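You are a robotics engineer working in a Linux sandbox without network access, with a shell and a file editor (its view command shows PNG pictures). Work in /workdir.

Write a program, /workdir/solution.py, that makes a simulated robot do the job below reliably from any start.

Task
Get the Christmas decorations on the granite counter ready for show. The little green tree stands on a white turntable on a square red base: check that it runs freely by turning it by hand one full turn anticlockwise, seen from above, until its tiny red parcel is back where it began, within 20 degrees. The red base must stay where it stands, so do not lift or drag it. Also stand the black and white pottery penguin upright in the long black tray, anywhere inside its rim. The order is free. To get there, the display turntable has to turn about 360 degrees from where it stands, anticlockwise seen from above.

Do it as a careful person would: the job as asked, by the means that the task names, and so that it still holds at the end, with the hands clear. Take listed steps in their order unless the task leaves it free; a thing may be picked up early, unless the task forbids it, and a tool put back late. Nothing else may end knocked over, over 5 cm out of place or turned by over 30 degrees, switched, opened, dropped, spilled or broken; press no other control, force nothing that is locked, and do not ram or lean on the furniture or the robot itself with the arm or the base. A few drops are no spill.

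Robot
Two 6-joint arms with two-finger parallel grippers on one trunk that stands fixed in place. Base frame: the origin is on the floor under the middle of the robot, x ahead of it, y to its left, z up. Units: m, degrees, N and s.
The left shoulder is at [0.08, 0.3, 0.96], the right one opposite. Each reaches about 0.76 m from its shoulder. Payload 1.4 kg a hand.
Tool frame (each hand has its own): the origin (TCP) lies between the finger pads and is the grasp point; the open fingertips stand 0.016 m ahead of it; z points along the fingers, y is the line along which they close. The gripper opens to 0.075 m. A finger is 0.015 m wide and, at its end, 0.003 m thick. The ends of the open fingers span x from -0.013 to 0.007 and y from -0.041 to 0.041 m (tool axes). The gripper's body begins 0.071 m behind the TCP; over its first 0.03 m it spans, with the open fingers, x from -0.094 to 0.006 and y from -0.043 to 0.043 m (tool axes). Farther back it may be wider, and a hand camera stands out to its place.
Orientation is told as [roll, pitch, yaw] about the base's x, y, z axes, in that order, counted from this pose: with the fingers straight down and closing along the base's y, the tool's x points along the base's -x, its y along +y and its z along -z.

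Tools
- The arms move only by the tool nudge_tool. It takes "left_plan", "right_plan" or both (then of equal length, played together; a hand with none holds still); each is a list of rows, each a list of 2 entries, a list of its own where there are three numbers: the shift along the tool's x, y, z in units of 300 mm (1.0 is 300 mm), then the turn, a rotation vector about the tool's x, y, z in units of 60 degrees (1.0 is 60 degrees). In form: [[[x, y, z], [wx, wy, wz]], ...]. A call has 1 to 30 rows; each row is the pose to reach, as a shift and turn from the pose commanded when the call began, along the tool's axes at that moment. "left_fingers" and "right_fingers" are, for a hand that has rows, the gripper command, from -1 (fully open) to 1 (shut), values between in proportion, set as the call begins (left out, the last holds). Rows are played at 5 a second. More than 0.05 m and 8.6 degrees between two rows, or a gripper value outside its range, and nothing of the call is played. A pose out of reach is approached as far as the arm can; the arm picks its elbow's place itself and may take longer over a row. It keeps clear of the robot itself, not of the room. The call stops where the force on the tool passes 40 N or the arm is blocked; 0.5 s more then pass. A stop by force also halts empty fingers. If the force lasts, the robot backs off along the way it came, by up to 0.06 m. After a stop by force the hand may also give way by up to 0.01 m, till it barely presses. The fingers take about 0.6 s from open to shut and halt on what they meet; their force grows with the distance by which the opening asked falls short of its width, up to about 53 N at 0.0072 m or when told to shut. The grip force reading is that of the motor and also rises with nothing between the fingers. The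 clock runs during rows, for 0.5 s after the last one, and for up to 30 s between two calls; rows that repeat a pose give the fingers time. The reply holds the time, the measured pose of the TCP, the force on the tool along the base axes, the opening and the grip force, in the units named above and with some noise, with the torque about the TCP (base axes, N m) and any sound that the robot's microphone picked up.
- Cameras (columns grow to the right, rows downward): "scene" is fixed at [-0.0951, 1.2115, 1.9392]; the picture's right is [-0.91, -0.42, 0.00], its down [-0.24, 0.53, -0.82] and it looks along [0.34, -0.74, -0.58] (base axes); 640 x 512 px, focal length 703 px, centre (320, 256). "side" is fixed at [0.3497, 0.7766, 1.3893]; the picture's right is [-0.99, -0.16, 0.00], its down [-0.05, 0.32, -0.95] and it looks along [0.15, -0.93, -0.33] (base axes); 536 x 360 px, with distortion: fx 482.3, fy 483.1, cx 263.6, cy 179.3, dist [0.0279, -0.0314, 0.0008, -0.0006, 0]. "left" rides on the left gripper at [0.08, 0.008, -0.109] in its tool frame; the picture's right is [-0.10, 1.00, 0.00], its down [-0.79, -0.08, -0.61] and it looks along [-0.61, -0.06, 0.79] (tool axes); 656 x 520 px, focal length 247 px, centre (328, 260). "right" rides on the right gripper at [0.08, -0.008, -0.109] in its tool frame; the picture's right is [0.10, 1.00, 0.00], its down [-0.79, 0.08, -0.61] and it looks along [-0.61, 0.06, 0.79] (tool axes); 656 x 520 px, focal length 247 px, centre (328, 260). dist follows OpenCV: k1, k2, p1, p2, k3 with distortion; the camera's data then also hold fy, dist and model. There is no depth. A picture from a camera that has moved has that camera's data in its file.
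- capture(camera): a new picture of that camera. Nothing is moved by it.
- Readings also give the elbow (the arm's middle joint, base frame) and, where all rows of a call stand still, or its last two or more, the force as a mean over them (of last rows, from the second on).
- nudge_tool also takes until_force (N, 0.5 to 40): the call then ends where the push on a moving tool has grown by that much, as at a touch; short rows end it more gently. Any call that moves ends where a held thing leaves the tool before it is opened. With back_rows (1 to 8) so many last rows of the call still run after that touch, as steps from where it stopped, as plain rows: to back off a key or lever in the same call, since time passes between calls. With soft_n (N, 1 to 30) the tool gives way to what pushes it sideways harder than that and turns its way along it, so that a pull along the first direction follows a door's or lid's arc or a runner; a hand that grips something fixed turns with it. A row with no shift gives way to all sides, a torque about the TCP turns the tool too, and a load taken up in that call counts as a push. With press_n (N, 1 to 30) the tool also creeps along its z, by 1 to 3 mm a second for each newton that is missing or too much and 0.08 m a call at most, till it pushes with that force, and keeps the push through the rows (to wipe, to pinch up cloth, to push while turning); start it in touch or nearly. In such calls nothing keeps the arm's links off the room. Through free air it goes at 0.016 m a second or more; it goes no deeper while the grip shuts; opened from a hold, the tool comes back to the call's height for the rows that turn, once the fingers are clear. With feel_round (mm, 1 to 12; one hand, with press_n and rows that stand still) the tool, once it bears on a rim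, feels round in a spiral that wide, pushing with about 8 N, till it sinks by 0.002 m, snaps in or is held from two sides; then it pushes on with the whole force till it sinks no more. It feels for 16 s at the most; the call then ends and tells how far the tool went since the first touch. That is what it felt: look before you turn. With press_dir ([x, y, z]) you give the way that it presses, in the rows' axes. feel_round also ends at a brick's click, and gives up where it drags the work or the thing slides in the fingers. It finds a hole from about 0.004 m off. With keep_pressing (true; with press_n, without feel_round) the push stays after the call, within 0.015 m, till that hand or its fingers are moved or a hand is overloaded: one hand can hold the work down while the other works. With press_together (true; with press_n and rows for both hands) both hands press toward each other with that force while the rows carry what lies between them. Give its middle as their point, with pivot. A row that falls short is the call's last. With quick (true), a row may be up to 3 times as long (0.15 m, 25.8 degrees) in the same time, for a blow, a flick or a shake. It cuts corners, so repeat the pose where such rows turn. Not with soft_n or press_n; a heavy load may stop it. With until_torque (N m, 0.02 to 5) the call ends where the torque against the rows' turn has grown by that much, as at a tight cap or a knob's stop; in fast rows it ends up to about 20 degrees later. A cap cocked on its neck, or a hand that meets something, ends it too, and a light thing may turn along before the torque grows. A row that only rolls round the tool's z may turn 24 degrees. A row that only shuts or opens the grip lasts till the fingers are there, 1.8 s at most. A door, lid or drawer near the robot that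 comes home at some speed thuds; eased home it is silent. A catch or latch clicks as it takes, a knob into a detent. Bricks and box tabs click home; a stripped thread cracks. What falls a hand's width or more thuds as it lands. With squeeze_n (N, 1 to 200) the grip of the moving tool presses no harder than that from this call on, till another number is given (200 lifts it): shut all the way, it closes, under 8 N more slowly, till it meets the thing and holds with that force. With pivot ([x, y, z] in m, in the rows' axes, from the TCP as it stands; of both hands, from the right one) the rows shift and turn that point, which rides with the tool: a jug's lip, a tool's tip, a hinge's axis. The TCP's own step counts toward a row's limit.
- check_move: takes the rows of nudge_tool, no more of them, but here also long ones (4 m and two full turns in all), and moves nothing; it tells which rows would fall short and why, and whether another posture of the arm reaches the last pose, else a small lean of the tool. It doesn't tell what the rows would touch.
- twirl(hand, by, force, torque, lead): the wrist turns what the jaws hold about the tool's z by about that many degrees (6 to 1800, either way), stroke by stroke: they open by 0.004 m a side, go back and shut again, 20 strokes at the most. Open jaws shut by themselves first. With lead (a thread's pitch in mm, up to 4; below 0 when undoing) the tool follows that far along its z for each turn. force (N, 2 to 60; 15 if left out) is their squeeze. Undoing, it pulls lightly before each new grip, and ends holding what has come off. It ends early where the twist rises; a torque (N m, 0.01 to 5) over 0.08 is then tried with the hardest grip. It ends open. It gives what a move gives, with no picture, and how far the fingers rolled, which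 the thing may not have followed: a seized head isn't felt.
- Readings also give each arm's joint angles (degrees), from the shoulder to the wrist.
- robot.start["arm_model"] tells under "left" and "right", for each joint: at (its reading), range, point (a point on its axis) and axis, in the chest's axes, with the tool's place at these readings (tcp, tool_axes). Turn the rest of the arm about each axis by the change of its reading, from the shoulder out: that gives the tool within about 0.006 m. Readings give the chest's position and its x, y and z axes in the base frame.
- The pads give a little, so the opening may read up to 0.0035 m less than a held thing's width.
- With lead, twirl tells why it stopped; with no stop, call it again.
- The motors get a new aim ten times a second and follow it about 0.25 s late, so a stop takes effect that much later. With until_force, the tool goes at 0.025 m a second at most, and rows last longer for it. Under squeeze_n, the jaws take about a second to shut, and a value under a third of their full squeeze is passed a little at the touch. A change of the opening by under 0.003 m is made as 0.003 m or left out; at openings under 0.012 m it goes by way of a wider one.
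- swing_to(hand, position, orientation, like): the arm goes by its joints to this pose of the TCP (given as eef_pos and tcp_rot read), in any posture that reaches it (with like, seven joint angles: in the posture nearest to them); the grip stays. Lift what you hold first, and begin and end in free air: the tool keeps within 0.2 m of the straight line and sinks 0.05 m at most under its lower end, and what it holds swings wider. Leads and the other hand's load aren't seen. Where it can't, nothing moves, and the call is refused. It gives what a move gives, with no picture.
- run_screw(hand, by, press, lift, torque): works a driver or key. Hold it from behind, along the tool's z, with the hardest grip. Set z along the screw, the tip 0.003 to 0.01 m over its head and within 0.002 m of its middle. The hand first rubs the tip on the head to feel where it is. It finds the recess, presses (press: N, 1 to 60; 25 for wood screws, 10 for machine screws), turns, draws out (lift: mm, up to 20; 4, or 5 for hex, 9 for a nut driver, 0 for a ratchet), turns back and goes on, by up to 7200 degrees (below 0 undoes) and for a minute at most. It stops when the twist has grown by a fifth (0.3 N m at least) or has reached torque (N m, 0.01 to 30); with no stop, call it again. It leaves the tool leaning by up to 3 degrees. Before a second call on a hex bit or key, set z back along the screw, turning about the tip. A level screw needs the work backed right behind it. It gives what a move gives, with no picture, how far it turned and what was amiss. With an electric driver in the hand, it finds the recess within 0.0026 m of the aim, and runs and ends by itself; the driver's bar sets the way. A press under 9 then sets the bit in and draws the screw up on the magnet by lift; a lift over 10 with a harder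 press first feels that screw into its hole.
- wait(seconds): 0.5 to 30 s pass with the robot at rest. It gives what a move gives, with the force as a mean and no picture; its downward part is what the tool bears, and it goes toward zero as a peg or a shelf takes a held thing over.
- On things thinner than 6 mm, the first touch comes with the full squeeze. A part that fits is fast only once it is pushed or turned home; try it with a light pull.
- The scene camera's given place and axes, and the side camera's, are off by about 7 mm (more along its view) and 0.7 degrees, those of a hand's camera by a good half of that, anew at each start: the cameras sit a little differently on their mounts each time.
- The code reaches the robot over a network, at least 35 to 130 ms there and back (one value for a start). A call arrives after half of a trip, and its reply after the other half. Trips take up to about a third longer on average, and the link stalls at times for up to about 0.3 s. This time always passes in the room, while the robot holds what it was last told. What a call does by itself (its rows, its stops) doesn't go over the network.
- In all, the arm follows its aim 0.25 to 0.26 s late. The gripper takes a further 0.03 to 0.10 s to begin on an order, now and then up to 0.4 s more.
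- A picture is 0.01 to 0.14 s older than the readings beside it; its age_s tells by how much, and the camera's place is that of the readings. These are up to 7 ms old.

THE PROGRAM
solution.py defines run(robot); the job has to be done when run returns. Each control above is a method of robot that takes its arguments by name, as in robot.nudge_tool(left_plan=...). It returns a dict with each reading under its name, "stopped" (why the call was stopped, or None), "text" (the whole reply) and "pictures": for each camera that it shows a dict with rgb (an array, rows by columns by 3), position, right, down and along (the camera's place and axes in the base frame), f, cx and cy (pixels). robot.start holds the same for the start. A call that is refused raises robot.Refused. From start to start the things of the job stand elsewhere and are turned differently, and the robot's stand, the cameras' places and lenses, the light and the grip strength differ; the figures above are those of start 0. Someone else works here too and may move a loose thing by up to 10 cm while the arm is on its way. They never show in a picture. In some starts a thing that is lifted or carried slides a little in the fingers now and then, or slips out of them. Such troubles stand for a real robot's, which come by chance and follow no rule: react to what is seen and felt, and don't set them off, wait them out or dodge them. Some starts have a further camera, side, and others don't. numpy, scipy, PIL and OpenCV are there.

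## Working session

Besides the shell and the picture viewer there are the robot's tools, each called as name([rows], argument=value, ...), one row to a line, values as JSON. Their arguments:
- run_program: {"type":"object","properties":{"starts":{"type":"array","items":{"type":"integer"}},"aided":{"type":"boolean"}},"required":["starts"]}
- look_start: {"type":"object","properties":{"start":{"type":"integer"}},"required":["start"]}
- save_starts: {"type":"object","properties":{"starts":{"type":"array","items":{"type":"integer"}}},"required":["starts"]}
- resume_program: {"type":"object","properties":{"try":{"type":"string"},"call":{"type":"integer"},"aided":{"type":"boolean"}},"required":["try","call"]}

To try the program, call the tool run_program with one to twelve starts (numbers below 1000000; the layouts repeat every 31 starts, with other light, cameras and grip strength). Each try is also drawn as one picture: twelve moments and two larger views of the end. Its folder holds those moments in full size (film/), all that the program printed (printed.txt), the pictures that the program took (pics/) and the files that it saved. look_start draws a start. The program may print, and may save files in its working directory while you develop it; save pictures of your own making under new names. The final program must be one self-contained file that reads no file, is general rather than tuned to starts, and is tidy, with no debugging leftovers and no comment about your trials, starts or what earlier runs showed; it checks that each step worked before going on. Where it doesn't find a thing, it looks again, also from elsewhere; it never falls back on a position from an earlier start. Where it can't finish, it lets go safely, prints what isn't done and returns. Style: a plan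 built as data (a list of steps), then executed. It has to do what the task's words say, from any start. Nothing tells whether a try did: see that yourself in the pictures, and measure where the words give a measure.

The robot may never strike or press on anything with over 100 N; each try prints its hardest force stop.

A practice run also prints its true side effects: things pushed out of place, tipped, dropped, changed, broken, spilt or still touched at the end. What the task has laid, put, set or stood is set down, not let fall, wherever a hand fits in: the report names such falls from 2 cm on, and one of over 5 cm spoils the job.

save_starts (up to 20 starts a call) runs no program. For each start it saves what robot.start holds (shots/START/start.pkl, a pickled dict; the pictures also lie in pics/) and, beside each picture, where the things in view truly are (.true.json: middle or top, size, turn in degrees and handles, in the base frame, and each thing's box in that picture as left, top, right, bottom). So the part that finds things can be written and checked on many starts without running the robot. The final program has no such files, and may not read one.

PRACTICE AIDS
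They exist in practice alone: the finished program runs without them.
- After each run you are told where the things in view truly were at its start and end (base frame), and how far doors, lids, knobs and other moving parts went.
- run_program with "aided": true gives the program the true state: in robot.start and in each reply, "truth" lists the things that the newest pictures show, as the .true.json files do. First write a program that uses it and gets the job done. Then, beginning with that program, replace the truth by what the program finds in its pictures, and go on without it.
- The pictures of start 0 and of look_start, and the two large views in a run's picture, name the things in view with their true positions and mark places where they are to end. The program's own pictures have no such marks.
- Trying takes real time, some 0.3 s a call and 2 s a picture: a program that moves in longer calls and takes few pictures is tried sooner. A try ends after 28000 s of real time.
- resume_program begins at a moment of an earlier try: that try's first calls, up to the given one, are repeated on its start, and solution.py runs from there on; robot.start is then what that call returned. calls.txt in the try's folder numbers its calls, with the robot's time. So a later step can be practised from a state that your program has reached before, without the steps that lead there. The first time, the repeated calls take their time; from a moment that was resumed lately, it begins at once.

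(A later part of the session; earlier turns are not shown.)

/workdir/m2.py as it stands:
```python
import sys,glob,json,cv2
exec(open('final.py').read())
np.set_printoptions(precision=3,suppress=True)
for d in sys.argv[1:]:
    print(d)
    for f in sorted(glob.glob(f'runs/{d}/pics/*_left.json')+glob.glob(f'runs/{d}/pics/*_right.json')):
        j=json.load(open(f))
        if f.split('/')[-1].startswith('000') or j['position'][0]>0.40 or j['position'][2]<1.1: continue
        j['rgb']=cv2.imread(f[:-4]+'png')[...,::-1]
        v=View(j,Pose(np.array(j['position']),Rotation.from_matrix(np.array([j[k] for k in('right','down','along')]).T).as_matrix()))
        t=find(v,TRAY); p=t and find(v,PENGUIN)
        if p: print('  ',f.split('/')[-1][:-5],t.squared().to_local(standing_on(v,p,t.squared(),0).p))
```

```bash
cd /workdir; cat src/c_vision.py
```

```text
# ---------------------------------------------------------------- seeing

Sighting = namedtuple("Sighting", "pose quality length")     # the share of the outline that fits, and its length


def ramp(values, low, high):
    return np.clip((values - low) / (high - low), 0, 1)


class View:
    """A picture, taken from a camera whose axes are the picture's right, down and along."""

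    def __init__(self, picture, camera, in_front=()):
        self.camera = camera
        self.focal = picture["f"]
        self.centre = np.array([picture["cx"], picture["cy"]]) - 0.5
        self.rgb = np.asarray(picture["rgb"])[..., :3].astype(np.float32)
        self.size = np.array(self.rgb.shape[1::-1])
        self.hidden = cv2.dilate(self.silhouette(in_front), np.ones((7, 7), np.uint8)) > 0
        r, g, b = cv2.split(cv2.GaussianBlur(self.rgb, (0, 0), 0.7))
        log_r, log_g, log_b = np.log([r + 10, g + 10, b + 10])
        warmth, wood = self.against_granite(r - b), self.against_granite((r + g) / 2 - b / 2)
        white = ramp(b / np.median(g[~self.hidden]), 1.3, 2.2) * ramp(log_b - log_r, -0.65, -0.45)
        red, green = ramp(log_r - 2 * log_g + log_b, 0.2, 0.55), ramp(log_g - log_r, 0, 0.2)
        black = ramp(warmth, 0.85, 0.5) * (1 - green)
        self.colours = {"red": red, "green": green, "black": black, "pied": np.maximum(black, white) * (1 - red),
                        "wood": ramp(cv2.GaussianBlur(wood, (0, 0), 1.5), 1.2, 1.7),
                        "gold": ramp(log_g - log_b, 0.35, 0.6) * ramp(log_r - log_g, -0.1, 0.05)}
        self.contrasts = {"red": [np.maximum(r - 2 * g + b, 0)], "green": [np.maximum(2 * g - r - b, 0)], "white": [b],
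                          "grey": [b - r], "orange": [r - b], "black": [40 * ramp(warmth, 0.95, 0.35)], "wood": [30 * wood],
                          "glossy": [np.maximum(70 * ramp(warmth, 1.3, 0), 50 * white), -25 * log_r]}

    def against_granite(self, tint):
        """A tint in units of the granite's, which is never taken to be warmer than the picture at large."""
        granite = self.project(COUNTER_TOP)
        granite = self.pick(tint, granite[self.shows(granite)])
        return tint / max(min(np.percentile(values, 60) for values in (tint, granite) if values.size > 30), 10)

    def project(self, points):
        local = self.camera.to_local(points)
        return self.centre + self.focal * local[..., :2] / np.maximum(local[..., 2:], 1e-3)

    def rays(self, pixels):
        return normalised(np.column_stack([(pixels - self.centre) / self.focal, np.ones(len(pixels))]) @ self.camera.R.T)

    def silhouette(self, solids):
        mask = np.zeros(self.size[::-1], np.uint8)
        for solid in solids:
            cv2.fillConvexPoly(mask, cv2.convexHull(np.round(self.project(solid)).astype(np.int32)), 1)
        return mask

    def pick(self, image, pixels):
        index = np.clip(np.round(pixels).astype(int), 0, self.size - 1)
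        return image[index[..., 1], index[..., 0]]

    def shows(self, pixels, border=0):
        return ((pixels > border) & (pixels < self.size - 1 - border)).all(-1) & ~self.pick(self.hidden, pixels)

    def edges(self, colour, pixels, normals, reach):
        """Where the colour falls off most within reach along each normal, and how steeply."""
        steps = np.arange(-reach - 2.5, reach + 2.51, 0.5)
        line = pixels[:, None] + steps[:, None] * normals[:, None]
        values = [map_coordinates(image, [line[..., 1], line[..., 0]], order=1, mode="nearest")
                  for image in self.contrasts[colour]]
        kernel = np.array([0.3, 0.7, 1, 1, 0, -1, -1, -0.7, -0.3]) / 3
        fall = np.lib.stride_tricks.sliding_window_view(values, len(kernel), axis=-1).dot(kernel).max(0)
        steps = steps[4:-4]
        best = np.argmax((fall * np.exp(-0.5 * (steps / (1.5 * reach)) ** 2))[:, 1:-1], axis=1) + 1
        before, peak, after = (fall[np.arange(len(pixels)), best + k] for k in (-1, 0, 1))
        offset = steps[best] + 0.5 * np.clip(0.5 * (before - after) / np.minimum(before - 2 * peak + after, -1e-6), -1, 1)
        return pixels + normals * offset[:, None], peak


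def calibrate(picture, tool, opening):
    """The hand camera's true pose in the tool frame, from where the open fingers appear in it."""
    axes = Rotation.from_matrix(np.array([picture[key] for key in ("right", "down", "along")]).T).as_matrix()
    view = View(picture, Pose(tool.to_local(picture["position"]), tool.R.T @ axes))
    counts = [14, 5, 3, 2, 7, 16]
    points = np.vstack([a + (b - a) * (np.arange(n)[:, None] + 0.5) / n
                        for a, b, n in zip(FINGER_EDGE, FINGER_EDGE[1:], counts)])
    points = both_sides(points + [0, opening / 2, 0])
    tangents = both_sides(np.repeat(np.diff(FINGER_EDGE, axis=0), counts, axis=0))
    outward = np.repeat([1, -1], sum(counts))[:, None]
    spread = np.repeat([0.006, 0.012], 3)

    def seen(model, change):
        return view.project(Pose(change[:3], turn(change[3:])).to_base(model))

    change = np.zeros(6)
    for reach in (22, 16, 10, 6, 4, 3, 2, 2):
        pixels = seen(points, change)
        normals = normalised(seen(points + 0.01 * tangents, change) - pixels)[:, ::-1] * [1, -1] * outward
        targets, strength = view.edges("grey", pixels, normals, reach)
        clear = strength > 15
        change = least_squares(lambda x: np.r_[((seen(points, x) - targets) * normals).sum(1)[clear], x / spread],
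                               change, loss="cauchy", f_scale=0.3 * reach, x_scale=1e-3).x
    if np.mean(clear & (np.linalg.norm(targets - pixels, axis=1) < 1)) < 0.5:
        return view.camera
    fingers = Pose(change[:3], turn(change[3:]))
    return Pose(fingers.to_local(view.camera.p), fingers.R.T @ view.camera.R)


def outline(view, thing, pose):
    """The thing's visible outline: for each part its colour, points on it and outward normals."""
    eye = pose.to_local(view.camera.p)
    parts = sorted(thing.parts, key=lambda part: round(part[0].mean(0) @ np.minimum(eye, [np.inf, np.inf, 0]), 6))
    labels = np.full(view.size[::-1], -1, np.int8)
    hulls = []
    for k, (points, _) in enumerate(parts):
        pixels = np.clip(view.project(pose.to_base(points)), -3000, 3000)
        order = cv2.convexHull(pixels.astype(np.float32), returnPoints=False)[:, 0]
        cv2.fillConvexPoly(labels, np.round(pixels[order] * 16).astype(np.int32), k, shift=4)
        hulls.append((points[order], pixels[order]))
    for k, (points, corners) in enumerate(hulls):
        colour = parts[k][1]
        sides = np.roll(corners, -1, axis=0) - corners
        lengths = np.linalg.norm(sides, axis=1) + 1e-9
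        starts = np.r_[0, np.cumsum(lengths)]
        marks = np.arange(1.5, starts[-1], 3.0)
        side = np.searchsorted(starts, marks, "right") - 1
        share = ((marks - starts[side]) / lengths[side])[:, None]
        samples = points[side] + share * (np.roll(points, -1, axis=0) - points)[side]
        pixels = view.project(pose.to_base(samples))
        normals = normalised(sides[side])[:, ::-1] * [1, -1]
        normals *= np.sign(((pixels - corners.mean(0)) * normals).sum(1))[:, None]
        beyond = view.pick(labels, pixels + 2 * normals)
        alike = [i for i, part in enumerate(parts) if part[1] == colour]
        keep = (view.shows(pixels, 4) & (view.pick(labels, pixels - 1.5 * normals) == k)
                & (beyond < k) & ~np.isin(beyond, alike))
        if colour and keep.any():
            yield colour, samples[keep], normals[keep]


def fit(view, thing, guess, reaches, shift=0.02, lean=4.0, spin=10.0):
    """Lay the thing's outline on the picture's edges, about within shift, lean and spin of the guess."""
    spread = np.r_[np.broadcast_to(shift, 3), np.radians([lean, lean, spin])]
    change, quality = np.zeros(6), 0.0

    def posed(x):
        return Pose(guess.p + x[:3], guess.R @ turn(x[3:]))

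    def misfit(x):
        return ((view.project(posed(x).to_base(points)) - targets) * normals).sum(1)

    for reach in reaches:
        found = [(samples, out, *view.edges(colour, view.project(posed(change).to_base(samples)), out, reach))
                 for colour, samples, out in outline(view, thing, posed(change))]
        if sum(len(part[0]) for part in found) < 20:
            return Sighting(guess, 0.0, 0.0)
        points, normals, targets, strength = (np.concatenate(column) for column in zip(*found))
        clear = strength > 6
        for _ in range(4):
            error = misfit(change)
            slope = np.stack([(misfit(change + 1e-6 * e) - error) / 1e-6 for e in np.eye(6)], axis=1)
            weight = clear / (1 + (error / (0.3 * reach)) ** 2) / max(1, 0.5 * reach) ** 2
            change = change - np.linalg.solve(slope.T @ (weight[:, None] * slope) + np.diag(spread ** -2.0),
                                              slope.T @ (weight * error) + change / spread ** 2)
        quality = np.mean(clear & (np.abs(error) < 1.5))
    pose = posed(change)
    return Sighting(pose, quality, len(points) * np.linalg.norm(pose.to_base(thing.anchor) - view.camera.p))


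def facing(rays, axis):
    """Frames with z along the axis and x as nearly along each ray as can be."""
    across = normalised(np.cross(axis, rays))
    return np.stack([np.cross(across, axis), across, np.broadcast_to(axis, across.shape)], axis=-1)


def likeness(view, thing, origins, frames):
    """From 0 to 1 for each pose: how well the colours at the thing's probes agree."""
    score = np.ones(len(origins))
    for k, (points, colour, wanted) in enumerate(thing.probes):
        pixels = view.project(origins[:, None] + points @ frames.transpose(0, 2, 1))
        shown = view.shows(pixels)
        agree = view.pick(view.colours[colour], pixels)
        agree = np.where(shown, agree if wanted else 1 - agree, 0.3 if k == 0 else 0.6)
        score *= agree.mean(1)
    return score


def likeness_at(view, thing, pose):
    ray = pose.to_base(thing.anchor) - view.camera.p
    frames = facing(ray[None], pose.R[:, 2]) if thing.round else pose.R[None]
    return likeness(view, thing, pose.p[None], frames)[0]


def candidates(view, thing, near, within):
    """The few poses on the counter whose colours agree best."""
    usable = (view.colours[thing.probes[0][1]] > 0.5) & ~view.hidden
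    rays = view.rays(np.argwhere(usable[::thing.stride, ::thing.stride])[:, ::-1] * thing.stride)
    ranges = 0.09 * 1.05 ** np.arange(44)
    anchors = view.camera.p + rays[:, None] * ranges[:, None]
    ray, step = np.nonzero((np.abs(anchors[..., 2] - thing.anchor[2] - COUNTER_HEIGHT) < 0.025 + 0.08 * ranges)
                           & (np.linalg.norm((anchors - near)[..., :2], axis=-1) < within + 0.03))
    if not len(ray):
        return []
    choices = [facing(rays[ray], UP)] if thing.round else \
        [np.broadcast_to(yaw(a), (len(ray), 3, 3)) for a in range(0, thing.repeat, 10)]
    origins = [anchors[ray, step] - frames @ thing.anchor for frames in choices]
    scores = np.concatenate([likeness(view, thing, *each) for each in zip(origins, choices)])
    origins, frames, best = np.concatenate(origins), np.concatenate(choices), []
    while len(best) < 3 and scores.max() > 0.12:
        k = np.argmax(scores)
        best.append(Pose(origins[k], frames[k]))
        scores[np.linalg.norm(origins - origins[k], axis=1) < 0.03] = 0
    return best


def merit(sighting):
    return sighting.length * sighting.quality ** 2


def track(view, thing, expected, within):
    """The pose of a thing that is turned as expected but may seem shifted, going by its outline alone."""
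    shifts = grid(*[np.linspace(-0.6, 0.6, 3) * within] * 3)
    best = max((fit(view, thing, expected.shifted(shift), (14, 9, 6, 4, 3, 2, 2), lean=2, spin=4)
                for shift in shifts), key=merit)
    if best.quality < 0.26:
        raise Trouble(f"the {thing.name} is no longer where it was")
    return best.pose


def follow(view, thing, expected, **leeway):
    """The thing's pose if it is very nearly where it is expected, or None; a doubtful outline needs the right colours."""
    pose, quality, _ = max((fit(view, thing, expected, wide + (9, 6, 4, 3, 2, 2), **leeway) for wide in ((), (20, 14))),
                           key=lambda s: s.quality)
    return pose if quality > 0.6 or (quality > 0.3 and likeness_at(view, thing, pose) > 0.12) else None


def find(view, thing, near=UP, within=np.inf):
    """The thing's pose, sought all over the picture or within a distance of a point, or None."""
    trials = [(spin, (10, 7, 5, 3, 2)) for spin in range(0, thing.repeat, 30)] if thing.round else \
        [(0, wide + (9, 6, 4, 3, 2)) for wide in ((), (16, 12))]
    sightings = [fit(view, thing, pose.spun(spin), reaches, spin=15)
                 for pose in candidates(view, thing, near, within) for spin, reaches in trials]
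    sightings = [s for s in sightings if s.quality > 0.4 and likeness_at(view, thing, s.pose) > 0.15]
    if not sightings:
        return None
    return max(sightings, key=lambda s: merit(s) * likeness_at(view, thing, s.pose)).pose


def parcel_angle(view, display):
    """The red parcel's bearing on the display, from both parcels against the disc and the tree, or None."""
    tree = view.silhouette([display.to_base(cone) for cone in TREE]) > 0
    backdrop = cv2.erode(view.silhouette([display.to_base(DISC)]) | tree, np.ones((3, 3), np.uint8)) & ~view.hidden
    eye = display.to_local(view.camera.p)
    angles = np.arange(0, 360, 1.5)
    score = np.zeros(len(angles))
    for colour, parcel in PARCELS.items():
        before = (backdrop * (2 * view.colours[colour] - 1)).astype(np.float32)
        behind = before * ~tree
        for k, angle in enumerate(angles):
            corners = parcel @ yaw(angle).T
            middle = corners.mean(0)
            evidence = before if (eye - middle)[:2] @ middle[:2] > 0 else behind
            mask = view.silhouette([display.to_base(corners)])
            score[k] += cv2.mean(evidence, mask)[0] * cv2.countNonZero(mask)
    if score.max() < 0.15 * (0.012 * view.focal / np.linalg.norm(eye)) ** 2:
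        return None
    best = angles[np.argmax(score)]
    offsets = wrap(angles - best)
    return best + np.average(offsets, weights=np.maximum(score - 0.8 * score.max(), 0) * (abs(offsets) < 30))


def standing_on(view, penguin, plane, height):
    """The penguin fitted anew as standing at a height in the plane's frame, which fixes its range, or None."""
    eye, head = plane.to_local(view.camera.p), plane.to_local(penguin.to_base(HEAD))
    foot = eye + (head - eye) * (height + HEAD[2] - eye[2]) / (head[2] - eye[2]) - HEAD
    guess = Pose(plane.to_base(foot), plane.R @ yaw(bearing(plane.R.T @ penguin.R[:, 0])))
    pose, quality, _ = fit(view, PENGUIN, guess, (4, 3, 2, 2), shift=(0.02, 0.02, 0.001), lean=1)
    return pose if quality > 0.3 else None


def lying_by(view, tray):
    """The penguin lying in or by the tray, or None; it is sought in every direction from the largest patches of scarf."""
    _, _, sizes, patches = cv2.connectedComponentsWithStats(((view.colours["red"] > 0.5) & ~view.hidden).astype(np.uint8))
    eye, rays = tray.to_local(view.camera.p), view.rays(patches) @ tray.R
    ranges = (0.05 - eye[2]) / rays[:, 2]
    scarves, areas = eye + rays * ranges[:, None], sizes[:, cv2.CC_STAT_AREA] * (ranges / view.focal) ** 2
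    likely = (ranges > 0) & (areas < 0.001) & np.all(np.abs(scarves[:, :2]) < [0.22, 0.15], axis=1)
    frames = [(scarves[k], facing(rays[k], heading(angle)))
              for k in sorted(np.flatnonzero(likely), key=areas.item)[-3:] for angle in range(0, 360, 20)]
    guesses = [tray.carrying(Pose(scarf - R @ PENGUIN.anchor, R @ yaw(spin)))
               for scarf, R in frames for spin in range(0, 360, 40)]
    rough = [fit(view, FALLEN_PENGUIN, guess, (10, 6, 4), shift=0.01, lean=8, spin=15) for guess in guesses]
    fine = [fit(view, FALLEN_PENGUIN, sighting.pose, (9, 6, 4, 3, 2, 2), lean=8, spin=15)
            for sighting in sorted(rough, key=merit)[-12:]]
    fine = [sighting for sighting in fine if sighting.quality > 0.52]
    return max(fine, key=merit).pose if fine else None


def post_near(view, counter, point):
    """The upright on the counter within a hand's length of the point, or None; in doubt, it is taken to be the nearer."""
    sightings = []
    for ahead in np.linspace(-0.12, 0.12, 9):
        feet = counter.to_base(counter.to_local(point) * [1, 1, 0] + grid([ahead], np.arange(-0.15, 0.15, 0.005), [0]))
        guess = Pose(feet[np.argmax(likeness(view, POST, feet, np.broadcast_to(counter.R, (len(feet), 3, 3))))], counter.R)
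        sightings.append(fit(view, POST, guess, (9, 6, 4, 3, 2, 2), shift=(0.02, 0.02, 0.001), lean=2, spin=1))
    best = max(sightings, key=lambda s: s.quality - 2 * s.pose.p[0])
    return best.pose if best.quality > 0.7 and likeness_at(view, POST, best.pose) > 0.15 else None
```

```bash
cd /workdir; cmp final.py solution.py && echo same; cp -r src src_v17; grep -n "open(\|pickle\|truth\|imwrite" solution.py; tail -5 solution.py
```

```text
same
                open_goals.remove(job.goal)
            if not (attempt([job.back_off]) or attempt([job.back_off])):
                break
    for goal in sorted(open_goals):
        print(f"Not done: {goal}.")
```

run_program(starts=[301,302,303,304,305,306,307,308,309,310,311,312])

```text
start 301: the program ran to its end; ended at 195 s after 78 calls; force stops 0; side effects: none; picture: runs/100_start301/film.png
truly, at the start (base frame, m): display turntable middle [0.55, 0.257, 1.014], turned to 0.0 degrees (shut 0.0, open 360.0); pottery penguin middle [0.668, -0.05, 0.994], turned -100.0 degrees; black tray top [0.55, -0.057, 0.938], turned -90.0 degrees; left stocking holder middle [0.245, -0.54, 0.893], turned -90.0 degrees; turning tree display middle [0.55, 0.258, 0.959], turned -90.0 degrees; stocking loop middle [0.21, -0.541, 0.844], turned -91.0 degrees; long black tray middle [0.55, -0.057, 0.945], turned -90.0 degrees; tall cookie tin middle [0.6, 0.503, 1.048], turned -90.0 degrees; left christmas stocking middle [0.212, -0.538, 0.558], its own corners [[0.249, -0.442, 0.457], [0.196, -0.58, 0.342], [0.167, -0.652, 0.735], [0.212, -0.538, 0.821]], 20% lying open; television power button middle [0.523, -0.58, 1.119], slid to -0.0 (shut 0.0, open 0.002); near cupboard left door middle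 [0.493, 0.398, 0.509], turned to 0.0 degrees (shut 0.0, open 88.0)
truly, at the end (base frame, m): display turntable middle [0.55, 0.257, 1.014], turned to 362.4 degrees (shut 0.0, open 360.0); pottery penguin middle [0.557, -0.084, 0.998], turned -99.0 degrees; black tray top [0.55, -0.057, 0.938], turned -90.0 degrees; turning tree display middle [0.55, 0.257, 0.959], turned -90.0 degrees; long black tray middle [0.55, -0.057, 0.945], turned -90.0 degrees; left stocking holder middle [0.245, -0.54, 0.893], turned -90.0 degrees; tall cookie tin middle [0.6, 0.503, 1.048], turned -90.0 degrees; stocking loop middle [0.21, -0.541, 0.844], turned -91.0 degrees; cookie tin lid middle [0.6, 0.503, 1.155], turned -90.0 degrees; television power button middle [0.523, -0.58, 1.119], slid to -0.0 (shut 0.0, open 0.002)
truly, parts that move: display turntable turns from 0 (shut) to 360 (open) degrees: 0 at the start, 0 to 362.4 on the way, 362.4 at the end; television power button slides from 0 (shut) to 2 (open) mm: -0 at the start, -0 to -0 on the way, -0 at the end; near cupboard left door turns from 0 (shut) to 88 (open) degrees: 0 at the start, 0 to 0 on the way, 0 at the end
The turntable has turned by 362 degrees, and its base has shifted by 3 mm.
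The penguin stands in the tray, 10 mm from its middle line.

start 302: the program ran to its end; ended at 245 s after 88 calls; force stops 0; side effects: none; picture: runs/100_start302/film.png
truly, at the start (base frame, m): display turntable middle [0.55, 0.122, 1.014], turned to 0.0 degrees (shut 0.0, open 360.0); pottery penguin middle [0.688, -0.072, 0.994], turned 92.0 degrees; black tray top [0.55, -0.192, 0.938], turned -90.0 degrees; long black tray middle [0.55, -0.192, 0.945], turned -90.0 degrees; turning display switch middle [0.545, 0.186, 0.958], slid to 0.0 (shut 0.0, open 0.01); turning tree display middle [0.55, 0.123, 0.959], turned -90.0 degrees; tall cookie tin middle [0.6, 0.368, 1.048], turned -90.0 degrees; left stocking holder middle [0.245, -0.69, 0.893], turned -90.0 degrees; stocking loop middle [0.21, -0.691, 0.844], turned -91.0 degrees; cookie tin lid middle [0.6, 0.368, 1.155], turned -90.0 degrees; near cupboard right door middle [0.493, -0.27, 0.509], turned to 0.0 degrees (shut 0.0, open 88.0); near cupboard left door middle [0.493, 0.248, 0.509], turned to 0.0 degrees (shut 0.0, open 88.0)
truly, at the end (base frame, m): display turntable middle [0.551, 0.123, 1.014], turned to 362.6 degrees (shut 0.0, open 360.0); pottery penguin middle [0.557, -0.152, 0.998], turned 104.0 degrees; black tray top [0.55, -0.192, 0.938], turned -90.0 degrees; long black tray middle [0.55, -0.192, 0.945], turned -90.0 degrees; turning display switch middle [0.545, 0.186, 0.958], slid to 0.0 (shut 0.0, open 0.01); turning tree display middle [0.55, 0.123, 0.959], turned -90.0 degrees; tall cookie tin middle [0.6, 0.368, 1.048], turned -90.0 degrees; cookie tin lid middle [0.6, 0.368, 1.155], turned -90.0 degrees
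truly, parts that move: display turntable turns from 0 (shut) to 360 (open) degrees: 0 at the start, 0 to 362.6 on the way, 362.6 at the end; turning display switch slides from 0 (shut) to 10 (open) mm: 0 at the start, 0 to 0 on the way, 0 at the end; near cupboard right door turns from 0 (shut) to 88 (open) degrees: 0 at the start, 0 to 0 on the way, 0 at the end; near cupboard left door turns from 0 (shut) to 88 (open) degrees: 0 at the start, 0 to 0 on the way, 0 at the end
The turntable has turned by 362 degrees, and its base has shifted by 1 mm.
Approach: the penguin is no longer where it stood.
The penguin stands in the tray, 3 mm from its middle line.

start 303: the program ran to its end; ended at 235 s after 86 calls; force stops 0; side effects: none; picture: runs/100_start303/film.png
truly, at the start (base frame, m): display turntable middle [0.58, 0.179, 1.014], turned to -0.0 degrees (shut 0.0, open 360.0); pottery penguin middle [0.708, -0.114, 0.994], turned -166.0 degrees; black tray top [0.58, -0.135, 0.938], turned -90.0 degrees; turning display switch middle [0.575, 0.243, 0.958], slid to -0.0 (shut 0.0, open 0.01); long black tray middle [0.58, -0.135, 0.945], turned -90.0 degrees; turning tree display middle [0.58, 0.18, 0.959], turned -90.0 degrees; left stocking holder middle [0.295, -0.49, 0.893], turned -90.0 degrees; stocking loop middle [0.26, -0.491, 0.844], turned -91.0 degrees; tall cookie tin middle [0.63, 0.425, 1.048], turned -90.0 degrees; cookie tin lid middle [0.63, 0.425, 1.155], turned -90.0 degrees; left christmas stocking middle [0.262, -0.488, 0.558], its own corners [[0.299, -0.392, 0.457], [0.246, -0.53, 0.342], [0.217, -0.602, 0.735], [0.262, -0.488, 0.821]], 20% lying open; near cupboard left door middle [0.543, 0.448, 0.509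], turned to 0.0 degrees (shut 0.0, open 88.0); near cupboard right door middle [0.543, -0.07, 0.509], turned to 0.0 degrees (shut 0.0, open 88.0)
truly, at the end (base frame, m): display turntable middle [0.58, 0.18, 1.014], turned to 360.9 degrees (shut 0.0, open 360.0); pottery penguin middle [0.582, -0.213, 0.998], turned -165.0 degrees; black tray top [0.58, -0.135, 0.938], turned -90.0 degrees; turning display switch middle [0.575, 0.243, 0.958], slid to 0.0 (shut 0.0, open 0.01); long black tray middle [0.58, -0.135, 0.945], turned -90.0 degrees; turning tree display middle [0.579, 0.18, 0.959], turned -90.0 degrees; left stocking holder middle [0.295, -0.49, 0.893], turned -90.0 degrees; stocking loop middle [0.26, -0.491, 0.844], turned -91.0 degrees; tall cookie tin middle [0.63, 0.425, 1.048], turned -90.0 degrees; cookie tin lid middle [0.63, 0.425, 1.155], turned -90.0 degrees
truly, parts that move: display turntable turns from 0 (shut) to 360 (open) degrees: -0 at the start, -0 to 360.9 on the way, 360.9 at the end; turning display switch slides from 0 (shut) to 10 (open) mm: -0 at the start, -0 to -0 on the way, 0 at the end; near cupboard left door turns from 0 (shut) to 88 (open) degrees: 0 at the start, 0 to 0 on the way, 0 at the end; near cupboard right door turns from 0 (shut) to 88 (open) degrees: 0 at the start, 0 to 0 on the way, 0 at the end
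The turntable has turned by 361 degrees, and its base has shifted by 2 mm.
Approach: the penguin is no longer where it stood.
The penguin stands in the tray, 0 mm from its middle line.

start 304: the program ran to its end; ended at 235 s after 95 calls; force stops 0; side effects: none; picture: runs/100_start304/film.png
truly, at the start (base frame, m): display turntable middle [0.6, 0.156, 1.014], turned to 0.0 degrees (shut 0.0, open 360.0); pottery penguin middle [0.739, -0.152, 0.994], turned 169.0 degrees; black tray top [0.6, -0.158, 0.938], turned -90.0 degrees; turning display switch middle [0.595, 0.22, 0.958], slid to 0.0 (shut 0.0, open 0.01); long black tray middle [0.6, -0.158, 0.945], turned -90.0 degrees; turning tree display middle [0.6, 0.157, 0.959], turned -90.0 degrees; tall cookie tin middle [0.65, 0.402, 1.048], turned -90.0 degrees; left stocking holder middle [0.295, -0.64, 0.893], turned -90.0 degrees; stocking loop middle [0.26, -0.641, 0.844], turned -91.0 degrees; cookie tin lid middle [0.65, 0.402, 1.155], turned -90.0 degrees; near cupboard left door middle [0.543, 0.298, 0.509], turned to 0.0 degrees (shut 0.0, open 88.0); near cupboard right door middle [0.543, -0.22, 0.509], turned to 0.0 degrees (shut 0.0, open 88.0)
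truly, at the end (base frame, m): display turntable middle [0.6, 0.155, 1.014], turned to 357.8 degrees (shut 0.0, open 360.0); pottery penguin middle [0.605, -0.151, 0.998], turned 169.0 degrees; black tray top [0.6, -0.158, 0.938], turned -90.0 degrees; long black tray middle [0.6, -0.158, 0.945], turned -90.0 degrees; turning tree display middle [0.599, 0.156, 0.959], turned -90.0 degrees; tall cookie tin middle [0.65, 0.402, 1.048], turned -90.0 degrees; cookie tin lid middle [0.65, 0.402, 1.155], turned -90.0 degrees; left stocking holder middle [0.295, -0.64, 0.893], turned -90.0 degrees
truly, parts that move: display turntable turns from 0 (shut) to 360 (open) degrees: 0 at the start, -5.5 to 357.8 on the way, 357.8 at the end; turning display switch slides from 0 (shut) to 10 (open) mm: 0 at the start, 0 to 0 on the way, 0 at the end; near cupboard left door turns from 0 (shut) to 88 (open) degrees: 0 at the start, 0 to 0 on the way, 0 at the end; near cupboard right door turns from 0 (shut) to 88 (open) degrees: 0 at the start, 0 to 0 on the way, 0 at the end
The turntable has turned by 358 degrees, and its base has shifted by 2 mm.
The penguin stands in the tray, 4 mm from its middle line.

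start 305: the program ran to its end; ended at 820 s after 202 calls; force stops 0; side effects: none; picture: runs/100_start305/film.png
truly, at the start (base frame, m): display turntable middle [0.6, 0.331, 1.014], turned to 0.0 degrees (shut 0.0, open 360.0); pottery penguin middle [0.738, -0.011, 0.994], turned -157.0 degrees; black tray top [0.59, 0.008, 0.938], turned -89.0 degrees; turning tree display middle [0.6, 0.332, 0.959], turned -90.0 degrees; left stocking holder middle [0.295, -0.49, 0.893], turned -90.0 degrees; stocking loop middle [0.26, -0.491, 0.844], turned -91.0 degrees; long black tray middle [0.59, 0.008, 0.945], turned -89.0 degrees; tall cookie tin middle [0.65, 0.577, 1.048], turned -90.0 degrees; left christmas stocking middle [0.262, -0.488, 0.558], its own corners [[0.299, -0.392, 0.457], [0.246, -0.53, 0.342], [0.217, -0.602, 0.735], [0.262, -0.488, 0.821]], 20% lying open; near cupboard left door middle [0.543, 0.448, 0.509], turned to 0.0 degrees (shut 0.0, open 88.0); near cupboard right door middle [0.543, -0.07, 0.509], turned to 0.0 degrees (shut 0.0, open 88.0)
truly, at the end (base frame, m): display turntable middle [0.601, 0.332, 1.014], turned to 358.8 degrees (shut 0.0, open 360.0); pottery penguin middle [0.804, 0.046, 0.994], turned -141.0 degrees; black tray top [0.59, 0.008, 0.938], turned -89.0 degrees; left stocking holder middle [0.295, -0.49, 0.893], turned -90.0 degrees; turning tree display middle [0.6, 0.332, 0.959], turned -90.0 degrees; stocking loop middle [0.26, -0.491, 0.844], turned -91.0 degrees; long black tray middle [0.59, 0.008, 0.945], turned -89.0 degrees
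truly, parts that move: display turntable turns from 0 (shut) to 360 (open) degrees: 0 at the start, -0.4 to 358.8 on the way, 358.8 at the end; near cupboard left door turns from 0 (shut) to 88 (open) degrees: 0 at the start, 0 to 0 on the way, 0 at the end; near cupboard right door turns from 0 (shut) to 88 (open) degrees: 0 at the start, 0 to 0 on the way, 0 at the end; turning display switch slides from 0 (shut) to 10 (open) mm: 0 at the start, 0 to 0 on the way, 0 at the end
The turntable has turned by 359 degrees, and its base has shifted by 3 mm.
Approach: the penguin is no longer where it stood.
Approach: the penguin is out of the left arm's reach.
Approach: the penguin is out of the left arm's reach.
Approach: the penguin is out of the left arm's reach.
Approach: the penguin is out of the left arm's reach.
Approach: the penguin is out of the left arm's reach.
Approach: the penguin is out of the left arm's reach.
Approach: the penguin is out of the left arm's reach.
Approach: the penguin is out of the left arm's reach.
Approach: the penguin is out of the left arm's reach.
Not done: stand the penguin in the tray.

start 306: the program ran to its end; ended at 219 s after 90 calls; force stops 0; side effects: none; picture: runs/100_start306/film.png
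truly, at the start (base frame, m): display turntable middle [0.55, 0.27, 1.014], turned to 0.0 degrees (shut 0.0, open 360.0); pottery penguin middle [0.655, 0.019, 0.994], turned 91.0 degrees; black tray top [0.55, -0.044, 0.938], turned -90.0 degrees; left stocking holder middle [0.245, -0.49, 0.893], turned -90.0 degrees; turning display switch middle [0.545, 0.334, 0.958], slid to 0.0 (shut 0.0, open 0.01); turning tree display middle [0.55, 0.271, 0.959], turned -90.0 degrees; stocking loop middle [0.21, -0.491, 0.844], turned -91.0 degrees; long black tray middle [0.55, -0.044, 0.945], turned -90.0 degrees; tall cookie tin middle [0.6, 0.516, 1.048], turned -90.0 degrees; left christmas stocking middle [0.212, -0.488, 0.558], its own corners [[0.249, -0.392, 0.457], [0.196, -0.53, 0.342], [0.167, -0.602, 0.735], [0.212, -0.488, 0.821]], 20% lying open; near cupboard left door middle [0.493, 0.448, 0.509], turned to 0.0 degrees (shut 0.0, open 88.0)
truly, at the end (base frame, m): display turntable middle [0.551, 0.27, 1.014], turned to 361.0 degrees (shut 0.0, open 360.0); pottery penguin middle [0.557, 0.066, 0.998], turned 91.0 degrees; black tray top [0.55, -0.044, 0.938], turned -90.0 degrees; turning tree display middle [0.55, 0.271, 0.959], turned -90.0 degrees; turning display switch middle [0.545, 0.334, 0.958], slid to 0.0 (shut 0.0, open 0.01); left stocking holder middle [0.245, -0.49, 0.893], turned -90.0 degrees; long black tray middle [0.55, -0.044, 0.945], turned -90.0 degrees; tall cookie tin middle [0.6, 0.516, 1.048], turned -90.0 degrees; cookie tin lid middle [0.6, 0.516, 1.155], turned -90.0 degrees
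truly, parts that move: display turntable turns from 0 (shut) to 360 (open) degrees: 0 at the start, -0.1 to 361 on the way, 361 at the end; turning display switch slides from 0 (shut) to 10 (open) mm: 0 at the start, 0 to 0 on the way, 0 at the end; near cupboard left door turns from 0 (shut) to 88 (open) degrees: 0 at the start, 0 to 0 on the way, 0 at the end
The turntable has turned by 361 degrees, and its base has shifted by 2 mm.
The penguin stands in the tray, 2 mm from its middle line.

start 307: the program ran to its end; ended at 214 s after 86 calls; force stops 0; side effects: none; picture: runs/100_start307/film.png
truly, at the start (base frame, m): display turntable middle [0.55, 0.288, 1.014], turned to 0.0 degrees (shut 0.0, open 360.0); pottery penguin middle [0.676, 0.068, 0.994], turned 120.0 degrees; black tray top [0.55, -0.026, 0.938], turned -90.0 degrees; left stocking holder middle [0.245, -0.49, 0.893], turned -90.0 degrees; turning tree display middle [0.55, 0.289, 0.959], turned -90.0 degrees; turning display switch middle [0.545, 0.352, 0.958], slid to 0.0 (shut 0.0, open 0.01); stocking loop middle [0.21, -0.491, 0.844], turned -91.0 degrees; long black tray middle [0.55, -0.026, 0.945], turned -90.0 degrees; left christmas stocking middle [0.212, -0.488, 0.558], its own corners [[0.249, -0.392, 0.457], [0.196, -0.53, 0.342], [0.167, -0.602, 0.735], [0.212, -0.488, 0.821]], 20% lying open; tall cookie tin middle [0.6, 0.534, 1.048], turned -90.0 degrees; near cupboard left door middle [0.493, 0.448, 0.509], turned to 0.0 degrees (shut 0.0, open 88.0)
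truly, at the end (base frame, m): display turntable middle [0.551, 0.288, 1.014], turned to 360.8 degrees (shut 0.0, open 360.0); pottery penguin middle [0.554, 0.09, 0.998], turned 117.0 degrees; black tray top [0.55, -0.026, 0.938], turned -90.0 degrees; turning tree display middle [0.55, 0.289, 0.959], turned -90.0 degrees; turning display switch middle [0.545, 0.352, 0.958], slid to 0.0 (shut 0.0, open 0.01); left stocking holder middle [0.245, -0.49, 0.893], turned -90.0 degrees; long black tray middle [0.55, -0.026, 0.945], turned -90.0 degrees; stocking loop middle [0.21, -0.491, 0.844], turned -91.0 degrees; tall cookie tin middle [0.6, 0.534, 1.048], turned -90.0 degrees; cookie tin lid middle [0.6, 0.534, 1.155], turned -90.0 degrees
truly, parts that move: display turntable turns from 0 (shut) to 360 (open) degrees: 0 at the start, -0.2 to 360.8 on the way, 360.8 at the end; turning display switch slides from 0 (shut) to 10 (open) mm: 0 at the start, 0 to 0 on the way, 0 at the end; near cupboard left door turns from 0 (shut) to 88 (open) degrees: 0 at the start, 0 to 0 on the way, 0 at the end
The turntable has turned by 361 degrees, and its base has shifted by 2 mm.
The penguin stands in the tray, 1 mm from its middle line.

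start 308: the program ran to its end; ended at 194 s after 79 calls; force stops 0; side effects: none; picture: runs/100_start308/film.png
truly, at the start (base frame, m): display turntable middle [0.55, 0.236, 1.014], turned to 0.0 degrees (shut 0.0, open 360.0); pottery penguin middle [0.648, -0.06, 0.994], turned -120.0 degrees; black tray top [0.55, -0.078, 0.938], turned -90.0 degrees; left stocking holder middle [0.245, -0.49, 0.893], turned -90.0 degrees; turning display switch middle [0.545, 0.3, 0.958], slid to 0.0 (shut 0.0, open 0.01); turning tree display middle [0.55, 0.237, 0.959], turned -90.0 degrees; stocking loop middle [0.21, -0.491, 0.844], turned -91.0 degrees; long black tray middle [0.55, -0.078, 0.945], turned -90.0 degrees; tall cookie tin middle [0.6, 0.482, 1.048], turned -90.0 degrees; left christmas stocking middle [0.212, -0.488, 0.558], its own corners [[0.249, -0.392, 0.457], [0.196, -0.53, 0.342], [0.167, -0.602, 0.735], [0.212, -0.488, 0.821]], 20% lying open; cookie tin lid middle [0.6, 0.482, 1.155], turned -90.0 degrees; near cupboard left door middle [0.493, 0.448, 0.509], turned to 0.0 degrees (shut 0.0, open 88.0)
truly, at the end (base frame, m): display turntable middle [0.552, 0.237, 1.014], turned to 362.5 degrees (shut 0.0, open 360.0); pottery penguin middle [0.547, -0.068, 0.998], turned -120.0 degrees; black tray top [0.55, -0.078, 0.938], turned -90.0 degrees; turning display switch middle [0.546, 0.301, 0.958], slid to 0.0 (shut 0.0, open 0.01); turning tree display middle [0.551, 0.238, 0.959], turned -90.0 degrees; long black tray middle [0.55, -0.078, 0.945], turned -90.0 degrees; left stocking holder middle [0.245, -0.49, 0.893], turned -90.0 degrees; stocking loop middle [0.21, -0.491, 0.844], turned -91.0 degrees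; tall cookie tin middle [0.6, 0.482, 1.048], turned -90.0 degrees; cookie tin lid middle [0.6, 0.482, 1.155], turned -90.0 degrees
truly, parts that move: display turntable turns from 0 (shut) to 360 (open) degrees: 0 at the start, 0 to 362.5 on the way, 362.5 at the end; turning display switch slides from 0 (shut) to 10 (open) mm: 0 at the start, 0 to 0 on the way, 0 at the end; near cupboard left door turns from 0 (shut) to 88 (open) degrees: 0 at the start, 0 to 0 on the way, 0 at the end
The turntable has turned by 361 degrees, and its base has shifted by 2 mm.
The penguin stands in the tray, 3 mm from its middle line.

start 309: the program ran to its end; ended at 199 s after 77 calls; force stops 0; side effects: none; picture: runs/100_start309/film.png
truly, at the start (base frame, m): display turntable middle [0.55, 0.232, 1.014], turned to 0.0 degrees (shut 0.0, open 360.0); pottery penguin middle [0.67, -0.129, 0.994], turned 80.0 degrees; black tray top [0.55, -0.082, 0.938], turned -90.0 degrees; left stocking holder middle [0.245, -0.49, 0.893], turned -90.0 degrees; turning display switch middle [0.545, 0.296, 0.958], slid to 0.0 (shut 0.0, open 0.01); turning tree display middle [0.55, 0.233, 0.959], turned -90.0 degrees; stocking loop middle [0.21, -0.491, 0.844], turned -91.0 degrees; long black tray middle [0.55, -0.082, 0.945], turned -90.0 degrees; tall cookie tin middle [0.6, 0.478, 1.048], turned -90.0 degrees; left christmas stocking middle [0.212, -0.488, 0.558], its own corners [[0.249, -0.392, 0.457], [0.196, -0.53, 0.342], [0.167, -0.602, 0.735], [0.212, -0.488, 0.821]], 20% lying open; cookie tin lid middle [0.6, 0.478, 1.155], turned -90.0 degrees; near cupboard left door middle [0.493, 0.448, 0.509], turned to 0.0 degrees (shut 0.0, open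 88.0); near cupboard right door middle [0.493, -0.07, 0.509], turned to 0.0 degrees (shut 0.0, open 88.0)
truly, at the end (base frame, m): display turntable middle [0.55, 0.232, 1.014], turned to 362.6 degrees (shut 0.0, open 360.0); pottery penguin middle [0.553, -0.185, 0.998], turned 80.0 degrees; black tray top [0.55, -0.082, 0.938], turned -90.0 degrees; turning display switch middle [0.544, 0.295, 0.958], slid to 0.0 (shut 0.0, open 0.01); turning tree display middle [0.549, 0.232, 0.959], turned -90.0 degrees; long black tray middle [0.55, -0.082, 0.945], turned -90.0 degrees; left stocking holder middle [0.245, -0.49, 0.893], turned -90.0 degrees; stocking loop middle [0.21, -0.491, 0.844], turned -91.0 degrees; tall cookie tin middle [0.6, 0.478, 1.048], turned -90.0 degrees; cookie tin lid middle [0.6, 0.478, 1.155], turned -90.0 degrees
truly, parts that move: display turntable turns from 0 (shut) to 360 (open) degrees: 0 at the start, 0 to 362.6 on the way, 362.6 at the end; turning display switch slides from 0 (shut) to 10 (open) mm: 0 at the start, 0 to 0 on the way, 0 at the end; near cupboard left door turns from 0 (shut) to 88 (open) degrees: 0 at the start, 0 to 0 on the way, 0 at the end; near cupboard right door turns from 0 (shut) to 88 (open) degrees: 0 at the start, 0 to 0 on the way, 0 at the end
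The turntable has turned by 362 degrees, and its base has shifted by 2 mm.
The penguin stands in the tray, 3 mm from its middle line.

start 310: the program ran to its end; ended at 268 s after 87 calls; force stops 0; side effects: none; picture: runs/100_start310/film.png
truly, at the start (base frame, m): display turntable middle [0.55, 0.167, 1.014], turned to 0.0 degrees (shut 0.0, open 360.0); pottery penguin middle [0.682, -0.059, 0.994], turned 82.0 degrees; black tray top [0.546, -0.133, 0.938], turned 88.0 degrees; turning tree display middle [0.55, 0.168, 0.959], turned -90.0 degrees; left stocking holder middle [0.245, -0.59, 0.893], turned -90.0 degrees; long black tray middle [0.546, -0.133, 0.945], turned 88.0 degrees; tall cookie tin middle [0.6, 0.413, 1.048], turned -90.0 degrees; cookie tin lid middle [0.6, 0.413, 1.155], turned -90.0 degrees; near cupboard left door middle [0.493, 0.348, 0.509], turned to 0.0 degrees (shut 0.0, open 88.0); left christmas stocking middle [0.212, -0.588, 0.558], its own corners [[0.249, -0.492, 0.457], [0.196, -0.63, 0.342], [0.167, -0.702, 0.735], [0.212, -0.588, 0.821]], 20% lying open; near cupboard right door middle [0.493, -0.17, 0.509], turned to 0.0 degrees (shut 0.0, open 88.0)
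truly, at the end (base frame, m): display turntable middle [0.55, 0.167, 1.014], turned to 361.3 degrees (shut 0.0, open 360.0); pottery penguin middle [0.553, -0.088, 0.998], turned 85.0 degrees; black tray top [0.546, -0.133, 0.938], turned 88.0 degrees; long black tray middle [0.546, -0.133, 0.945], turned 88.0 degrees; turning tree display middle [0.55, 0.167, 0.959], turned -90.0 degrees; tall cookie tin middle [0.6, 0.413, 1.048], turned -90.0 degrees; cookie tin lid middle [0.6, 0.413, 1.155], turned -90.0 degrees; left stocking holder middle [0.245, -0.59, 0.893], turned -90.0 degrees
truly, parts that move: display turntable turns from 0 (shut) to 360 (open) degrees: 0 at the start, 0 to 361.3 on the way, 361.3 at the end; near cupboard left door turns from 0 (shut) to 88 (open) degrees: 0 at the start, 0 to 0 on the way, 0 at the end; near cupboard right door turns from 0 (shut) to 88 (open) degrees: 0 at the start, 0 to 0 on the way, 0 at the end; turning display switch slides from 0 (shut) to 10 (open) mm: 0 at the start, 0 to 0 on the way, 0 at the end
The turntable has turned by 361 degrees, and its base has shifted by 2 mm.
Approach: the penguin is no longer where it stood.
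The penguin stands in the tray, 9 mm from its middle line.

start 311: the program ran to its end; ended at 193 s after 77 calls; force stops 0; side effects: none; picture: runs/100_start311/film.png
truly, at the start (base frame, m): display turntable middle [0.55, 0.269, 1.014], turned to 0.0 degrees (shut 0.0, open 360.0); pottery penguin middle [0.648, -0.027, 0.994], turned -120.0 degrees; black tray top [0.55, -0.045, 0.938], turned -90.0 degrees; left stocking holder middle [0.245, -0.49, 0.893], turned -90.0 degrees; turning display switch middle [0.545, 0.333, 0.958], slid to 0.0 (shut 0.0, open 0.01); turning tree display middle [0.55, 0.27, 0.959], turned -90.0 degrees; stocking loop middle [0.21, -0.491, 0.844], turned -91.0 degrees; long black tray middle [0.55, -0.045, 0.945], turned -90.0 degrees; tall cookie tin middle [0.6, 0.515, 1.048], turned -90.0 degrees; left christmas stocking middle [0.212, -0.488, 0.558], its own corners [[0.249, -0.392, 0.457], [0.196, -0.53, 0.342], [0.167, -0.602, 0.735], [0.212, -0.488, 0.821]], 20% lying open; near cupboard left door middle [0.493, 0.448, 0.509], turned to 0.0 degrees (shut 0.0, open 88.0)
truly, at the end (base frame, m): display turntable middle [0.551, 0.27, 1.014], turned to 364.3 degrees (shut 0.0, open 360.0); pottery penguin middle [0.553, -0.02, 0.998], turned -118.0 degrees; black tray top [0.55, -0.045, 0.938], turned -90.0 degrees; turning tree display middle [0.55, 0.27, 0.959], turned -90.0 degrees; turning display switch middle [0.545, 0.333, 0.958], slid to 0.0 (shut 0.0, open 0.01); left stocking holder middle [0.245, -0.49, 0.893], turned -90.0 degrees; long black tray middle [0.55, -0.045, 0.945], turned -90.0 degrees; stocking loop middle [0.21, -0.491, 0.844], turned -91.0 degrees; tall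 cookie tin middle [0.6, 0.515, 1.048], turned -90.0 degrees; cookie tin lid middle [0.6, 0.515, 1.155], turned -90.0 degrees
truly, parts that move: display turntable turns from 0 (shut) to 360 (open) degrees: 0 at the start, 0 to 364.3 on the way, 364.3 at the end; turning display switch slides from 0 (shut) to 10 (open) mm: 0 at the start, 0 to 0 on the way, 0 at the end; near cupboard left door turns from 0 (shut) to 88 (open) degrees: 0 at the start, 0 to 0 on the way, 0 at the end
The turntable has turned by 364 degrees, and its base has shifted by 1 mm.
The penguin stands in the tray, 2 mm from its middle line.

start 312: the program ran to its end; ended at 214 s after 85 calls; force stops 0; side effects: none; picture: runs/100_start312/film.png
truly, at the start (base frame, m): display turntable middle [0.55, 0.202, 1.014], turned to 0.0 degrees (shut 0.0, open 360.0); pottery penguin middle [0.675, -0.042, 0.994], turned -90.0 degrees; black tray top [0.55, -0.112, 0.938], turned -90.0 degrees; left stocking holder middle [0.245, -0.54, 0.893], turned -90.0 degrees; turning display switch middle [0.545, 0.266, 0.958], slid to 0.0 (shut 0.0, open 0.01); stocking loop middle [0.21, -0.541, 0.844], turned -91.0 degrees; turning tree display middle [0.55, 0.203, 0.959], turned -90.0 degrees; long black tray middle [0.55, -0.112, 0.945], turned -90.0 degrees; tall cookie tin middle [0.6, 0.448, 1.048], turned -90.0 degrees; left christmas stocking middle [0.212, -0.538, 0.558], its own corners [[0.249, -0.442, 0.457], [0.196, -0.58, 0.342], [0.167, -0.652, 0.735], [0.212, -0.538, 0.821]], 20% lying open; cookie tin lid middle [0.6, 0.448, 1.155], turned -90.0 degrees; near cupboard left door middle [0.493, 0.398, 0.509], turned to 0.0 degrees (shut 0.0, open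 88.0)
truly, at the end (base frame, m): display turntable middle [0.551, 0.203, 1.014], turned to 362.2 degrees (shut 0.0, open 360.0); pottery penguin middle [0.55, -0.043, 0.998], turned -100.0 degrees; black tray top [0.549, -0.112, 0.938], turned -90.0 degrees; turning display switch middle [0.546, 0.267, 0.958], slid to 0.0 (shut 0.0, open 0.01); turning tree display middle [0.551, 0.204, 0.959], turned -90.0 degrees; long black tray middle [0.549, -0.112, 0.945], turned -90.0 degrees; tall cookie tin middle [0.6, 0.448, 1.048], turned -90.0 degrees; left stocking holder middle [0.245, -0.54, 0.893], turned -90.0 degrees; cookie tin lid middle [0.6, 0.448, 1.155], turned -90.0 degrees; stocking loop middle [0.21, -0.541, 0.844], turned -91.0 degrees
truly, parts that move: display turntable turns from 0 (shut) to 360 (open) degrees: 0 at the start, 0 to 362.2 on the way, 362.2 at the end; turning display switch slides from 0 (shut) to 10 (open) mm: 0 at the start, 0 to 0 on the way, 0 at the end; near cupboard left door turns from 0 (shut) to 88 (open) degrees: 0 at the start, 0 to 0 on the way, 0 at the end
The turntable has turned by 361 degrees, and its base has shifted by 2 mm.
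The penguin stands in the tray, 2 mm from its middle line.
```

```bash
cd /workdir; cmp final.py solution.py && echo same; cat runs/100_start305/printed.txt; python m2.py 100_start302 100_start303 100_start305 100_start310 2>&1 | cut -c1-220 | head -60
```

```text
same
The turntable has turned by 359 degrees, and its base has shifted by 3 mm.
Approach: the penguin is no longer where it stood.
Approach: the penguin is out of the left arm's reach.
Approach: the penguin is out of the left arm's reach.
Approach: the penguin is out of the left arm's reach.
Approach: the penguin is out of the left arm's reach.
Approach: the penguin is out of the left arm's reach.
Approach: the penguin is out of the left arm's reach.
Approach: the penguin is out of the left arm's reach.
Approach: the penguin is out of the left arm's reach.
Approach: the penguin is out of the left arm's reach.
Not done: stand the penguin in the tray.
100_start302
   004_left [0.144 0.109 0.   ]
   064_right [ 0.143  0.117 -0.   ]
   067_right [ 0.143  0.117 -0.   ]
   076_right [ 0.121  0.064 -0.   ]
   079_right [ 0.122  0.064 -0.   ]
   110_right [0.01  0.039 0.   ]
100_start303
   004_left [0.136 0.008 0.   ]
   064_right [0.13  0.019 0.   ]
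   067_right [ 0.133  0.018 -0.001]
   076_right [ 0.129 -0.08  -0.   ]
   079_right [ 0.131 -0.081 -0.001]
   108_right [ 0.004 -0.08  -0.   ]
100_start305
   004_left [ 0.142 -0.034  0.   ]
   073_right [ 0.156 -0.02   0.   ]
   079_left [ 0.141 -0.029 -0.   ]
   091_right [0.235 0.04  0.   ]
   096_left [ 0.208  0.027 -0.001]
   109_right [0.232 0.039 0.   ]
   114_left [ 0.209  0.028 -0.001]
   127_right [0.23  0.038 0.001]
   132_left [ 0.209  0.027 -0.001]
   145_right [0.238 0.04  0.   ]
   150_left [ 0.209  0.027 -0.001]
   163_right [0.231 0.039 0.   ]
   167_left [ 0.209  0.026 -0.001]
   180_right [0.232 0.039 0.001]
   184_left [ 0.209  0.026 -0.001]
   196_right [0.232 0.039 0.001]
   201_left [ 0.209  0.026 -0.001]
   213_right [0.233 0.04  0.001]
   218_left [ 0.209  0.027 -0.001]
   230_right [0.229 0.038 0.001]
   235_left [ 0.209  0.027 -0.001]
100_start310
   004_left [0.138 0.065 0.   ]
   067_right [ 0.141  0.073 -0.001]
   070_right [ 0.137  0.076 -0.   ]
   079_right [0.213 0.071 0.   ]
   082_right [ 0.217  0.071 -0.   ]
   110_right [ 0.008  0.041 -0.   ]
```

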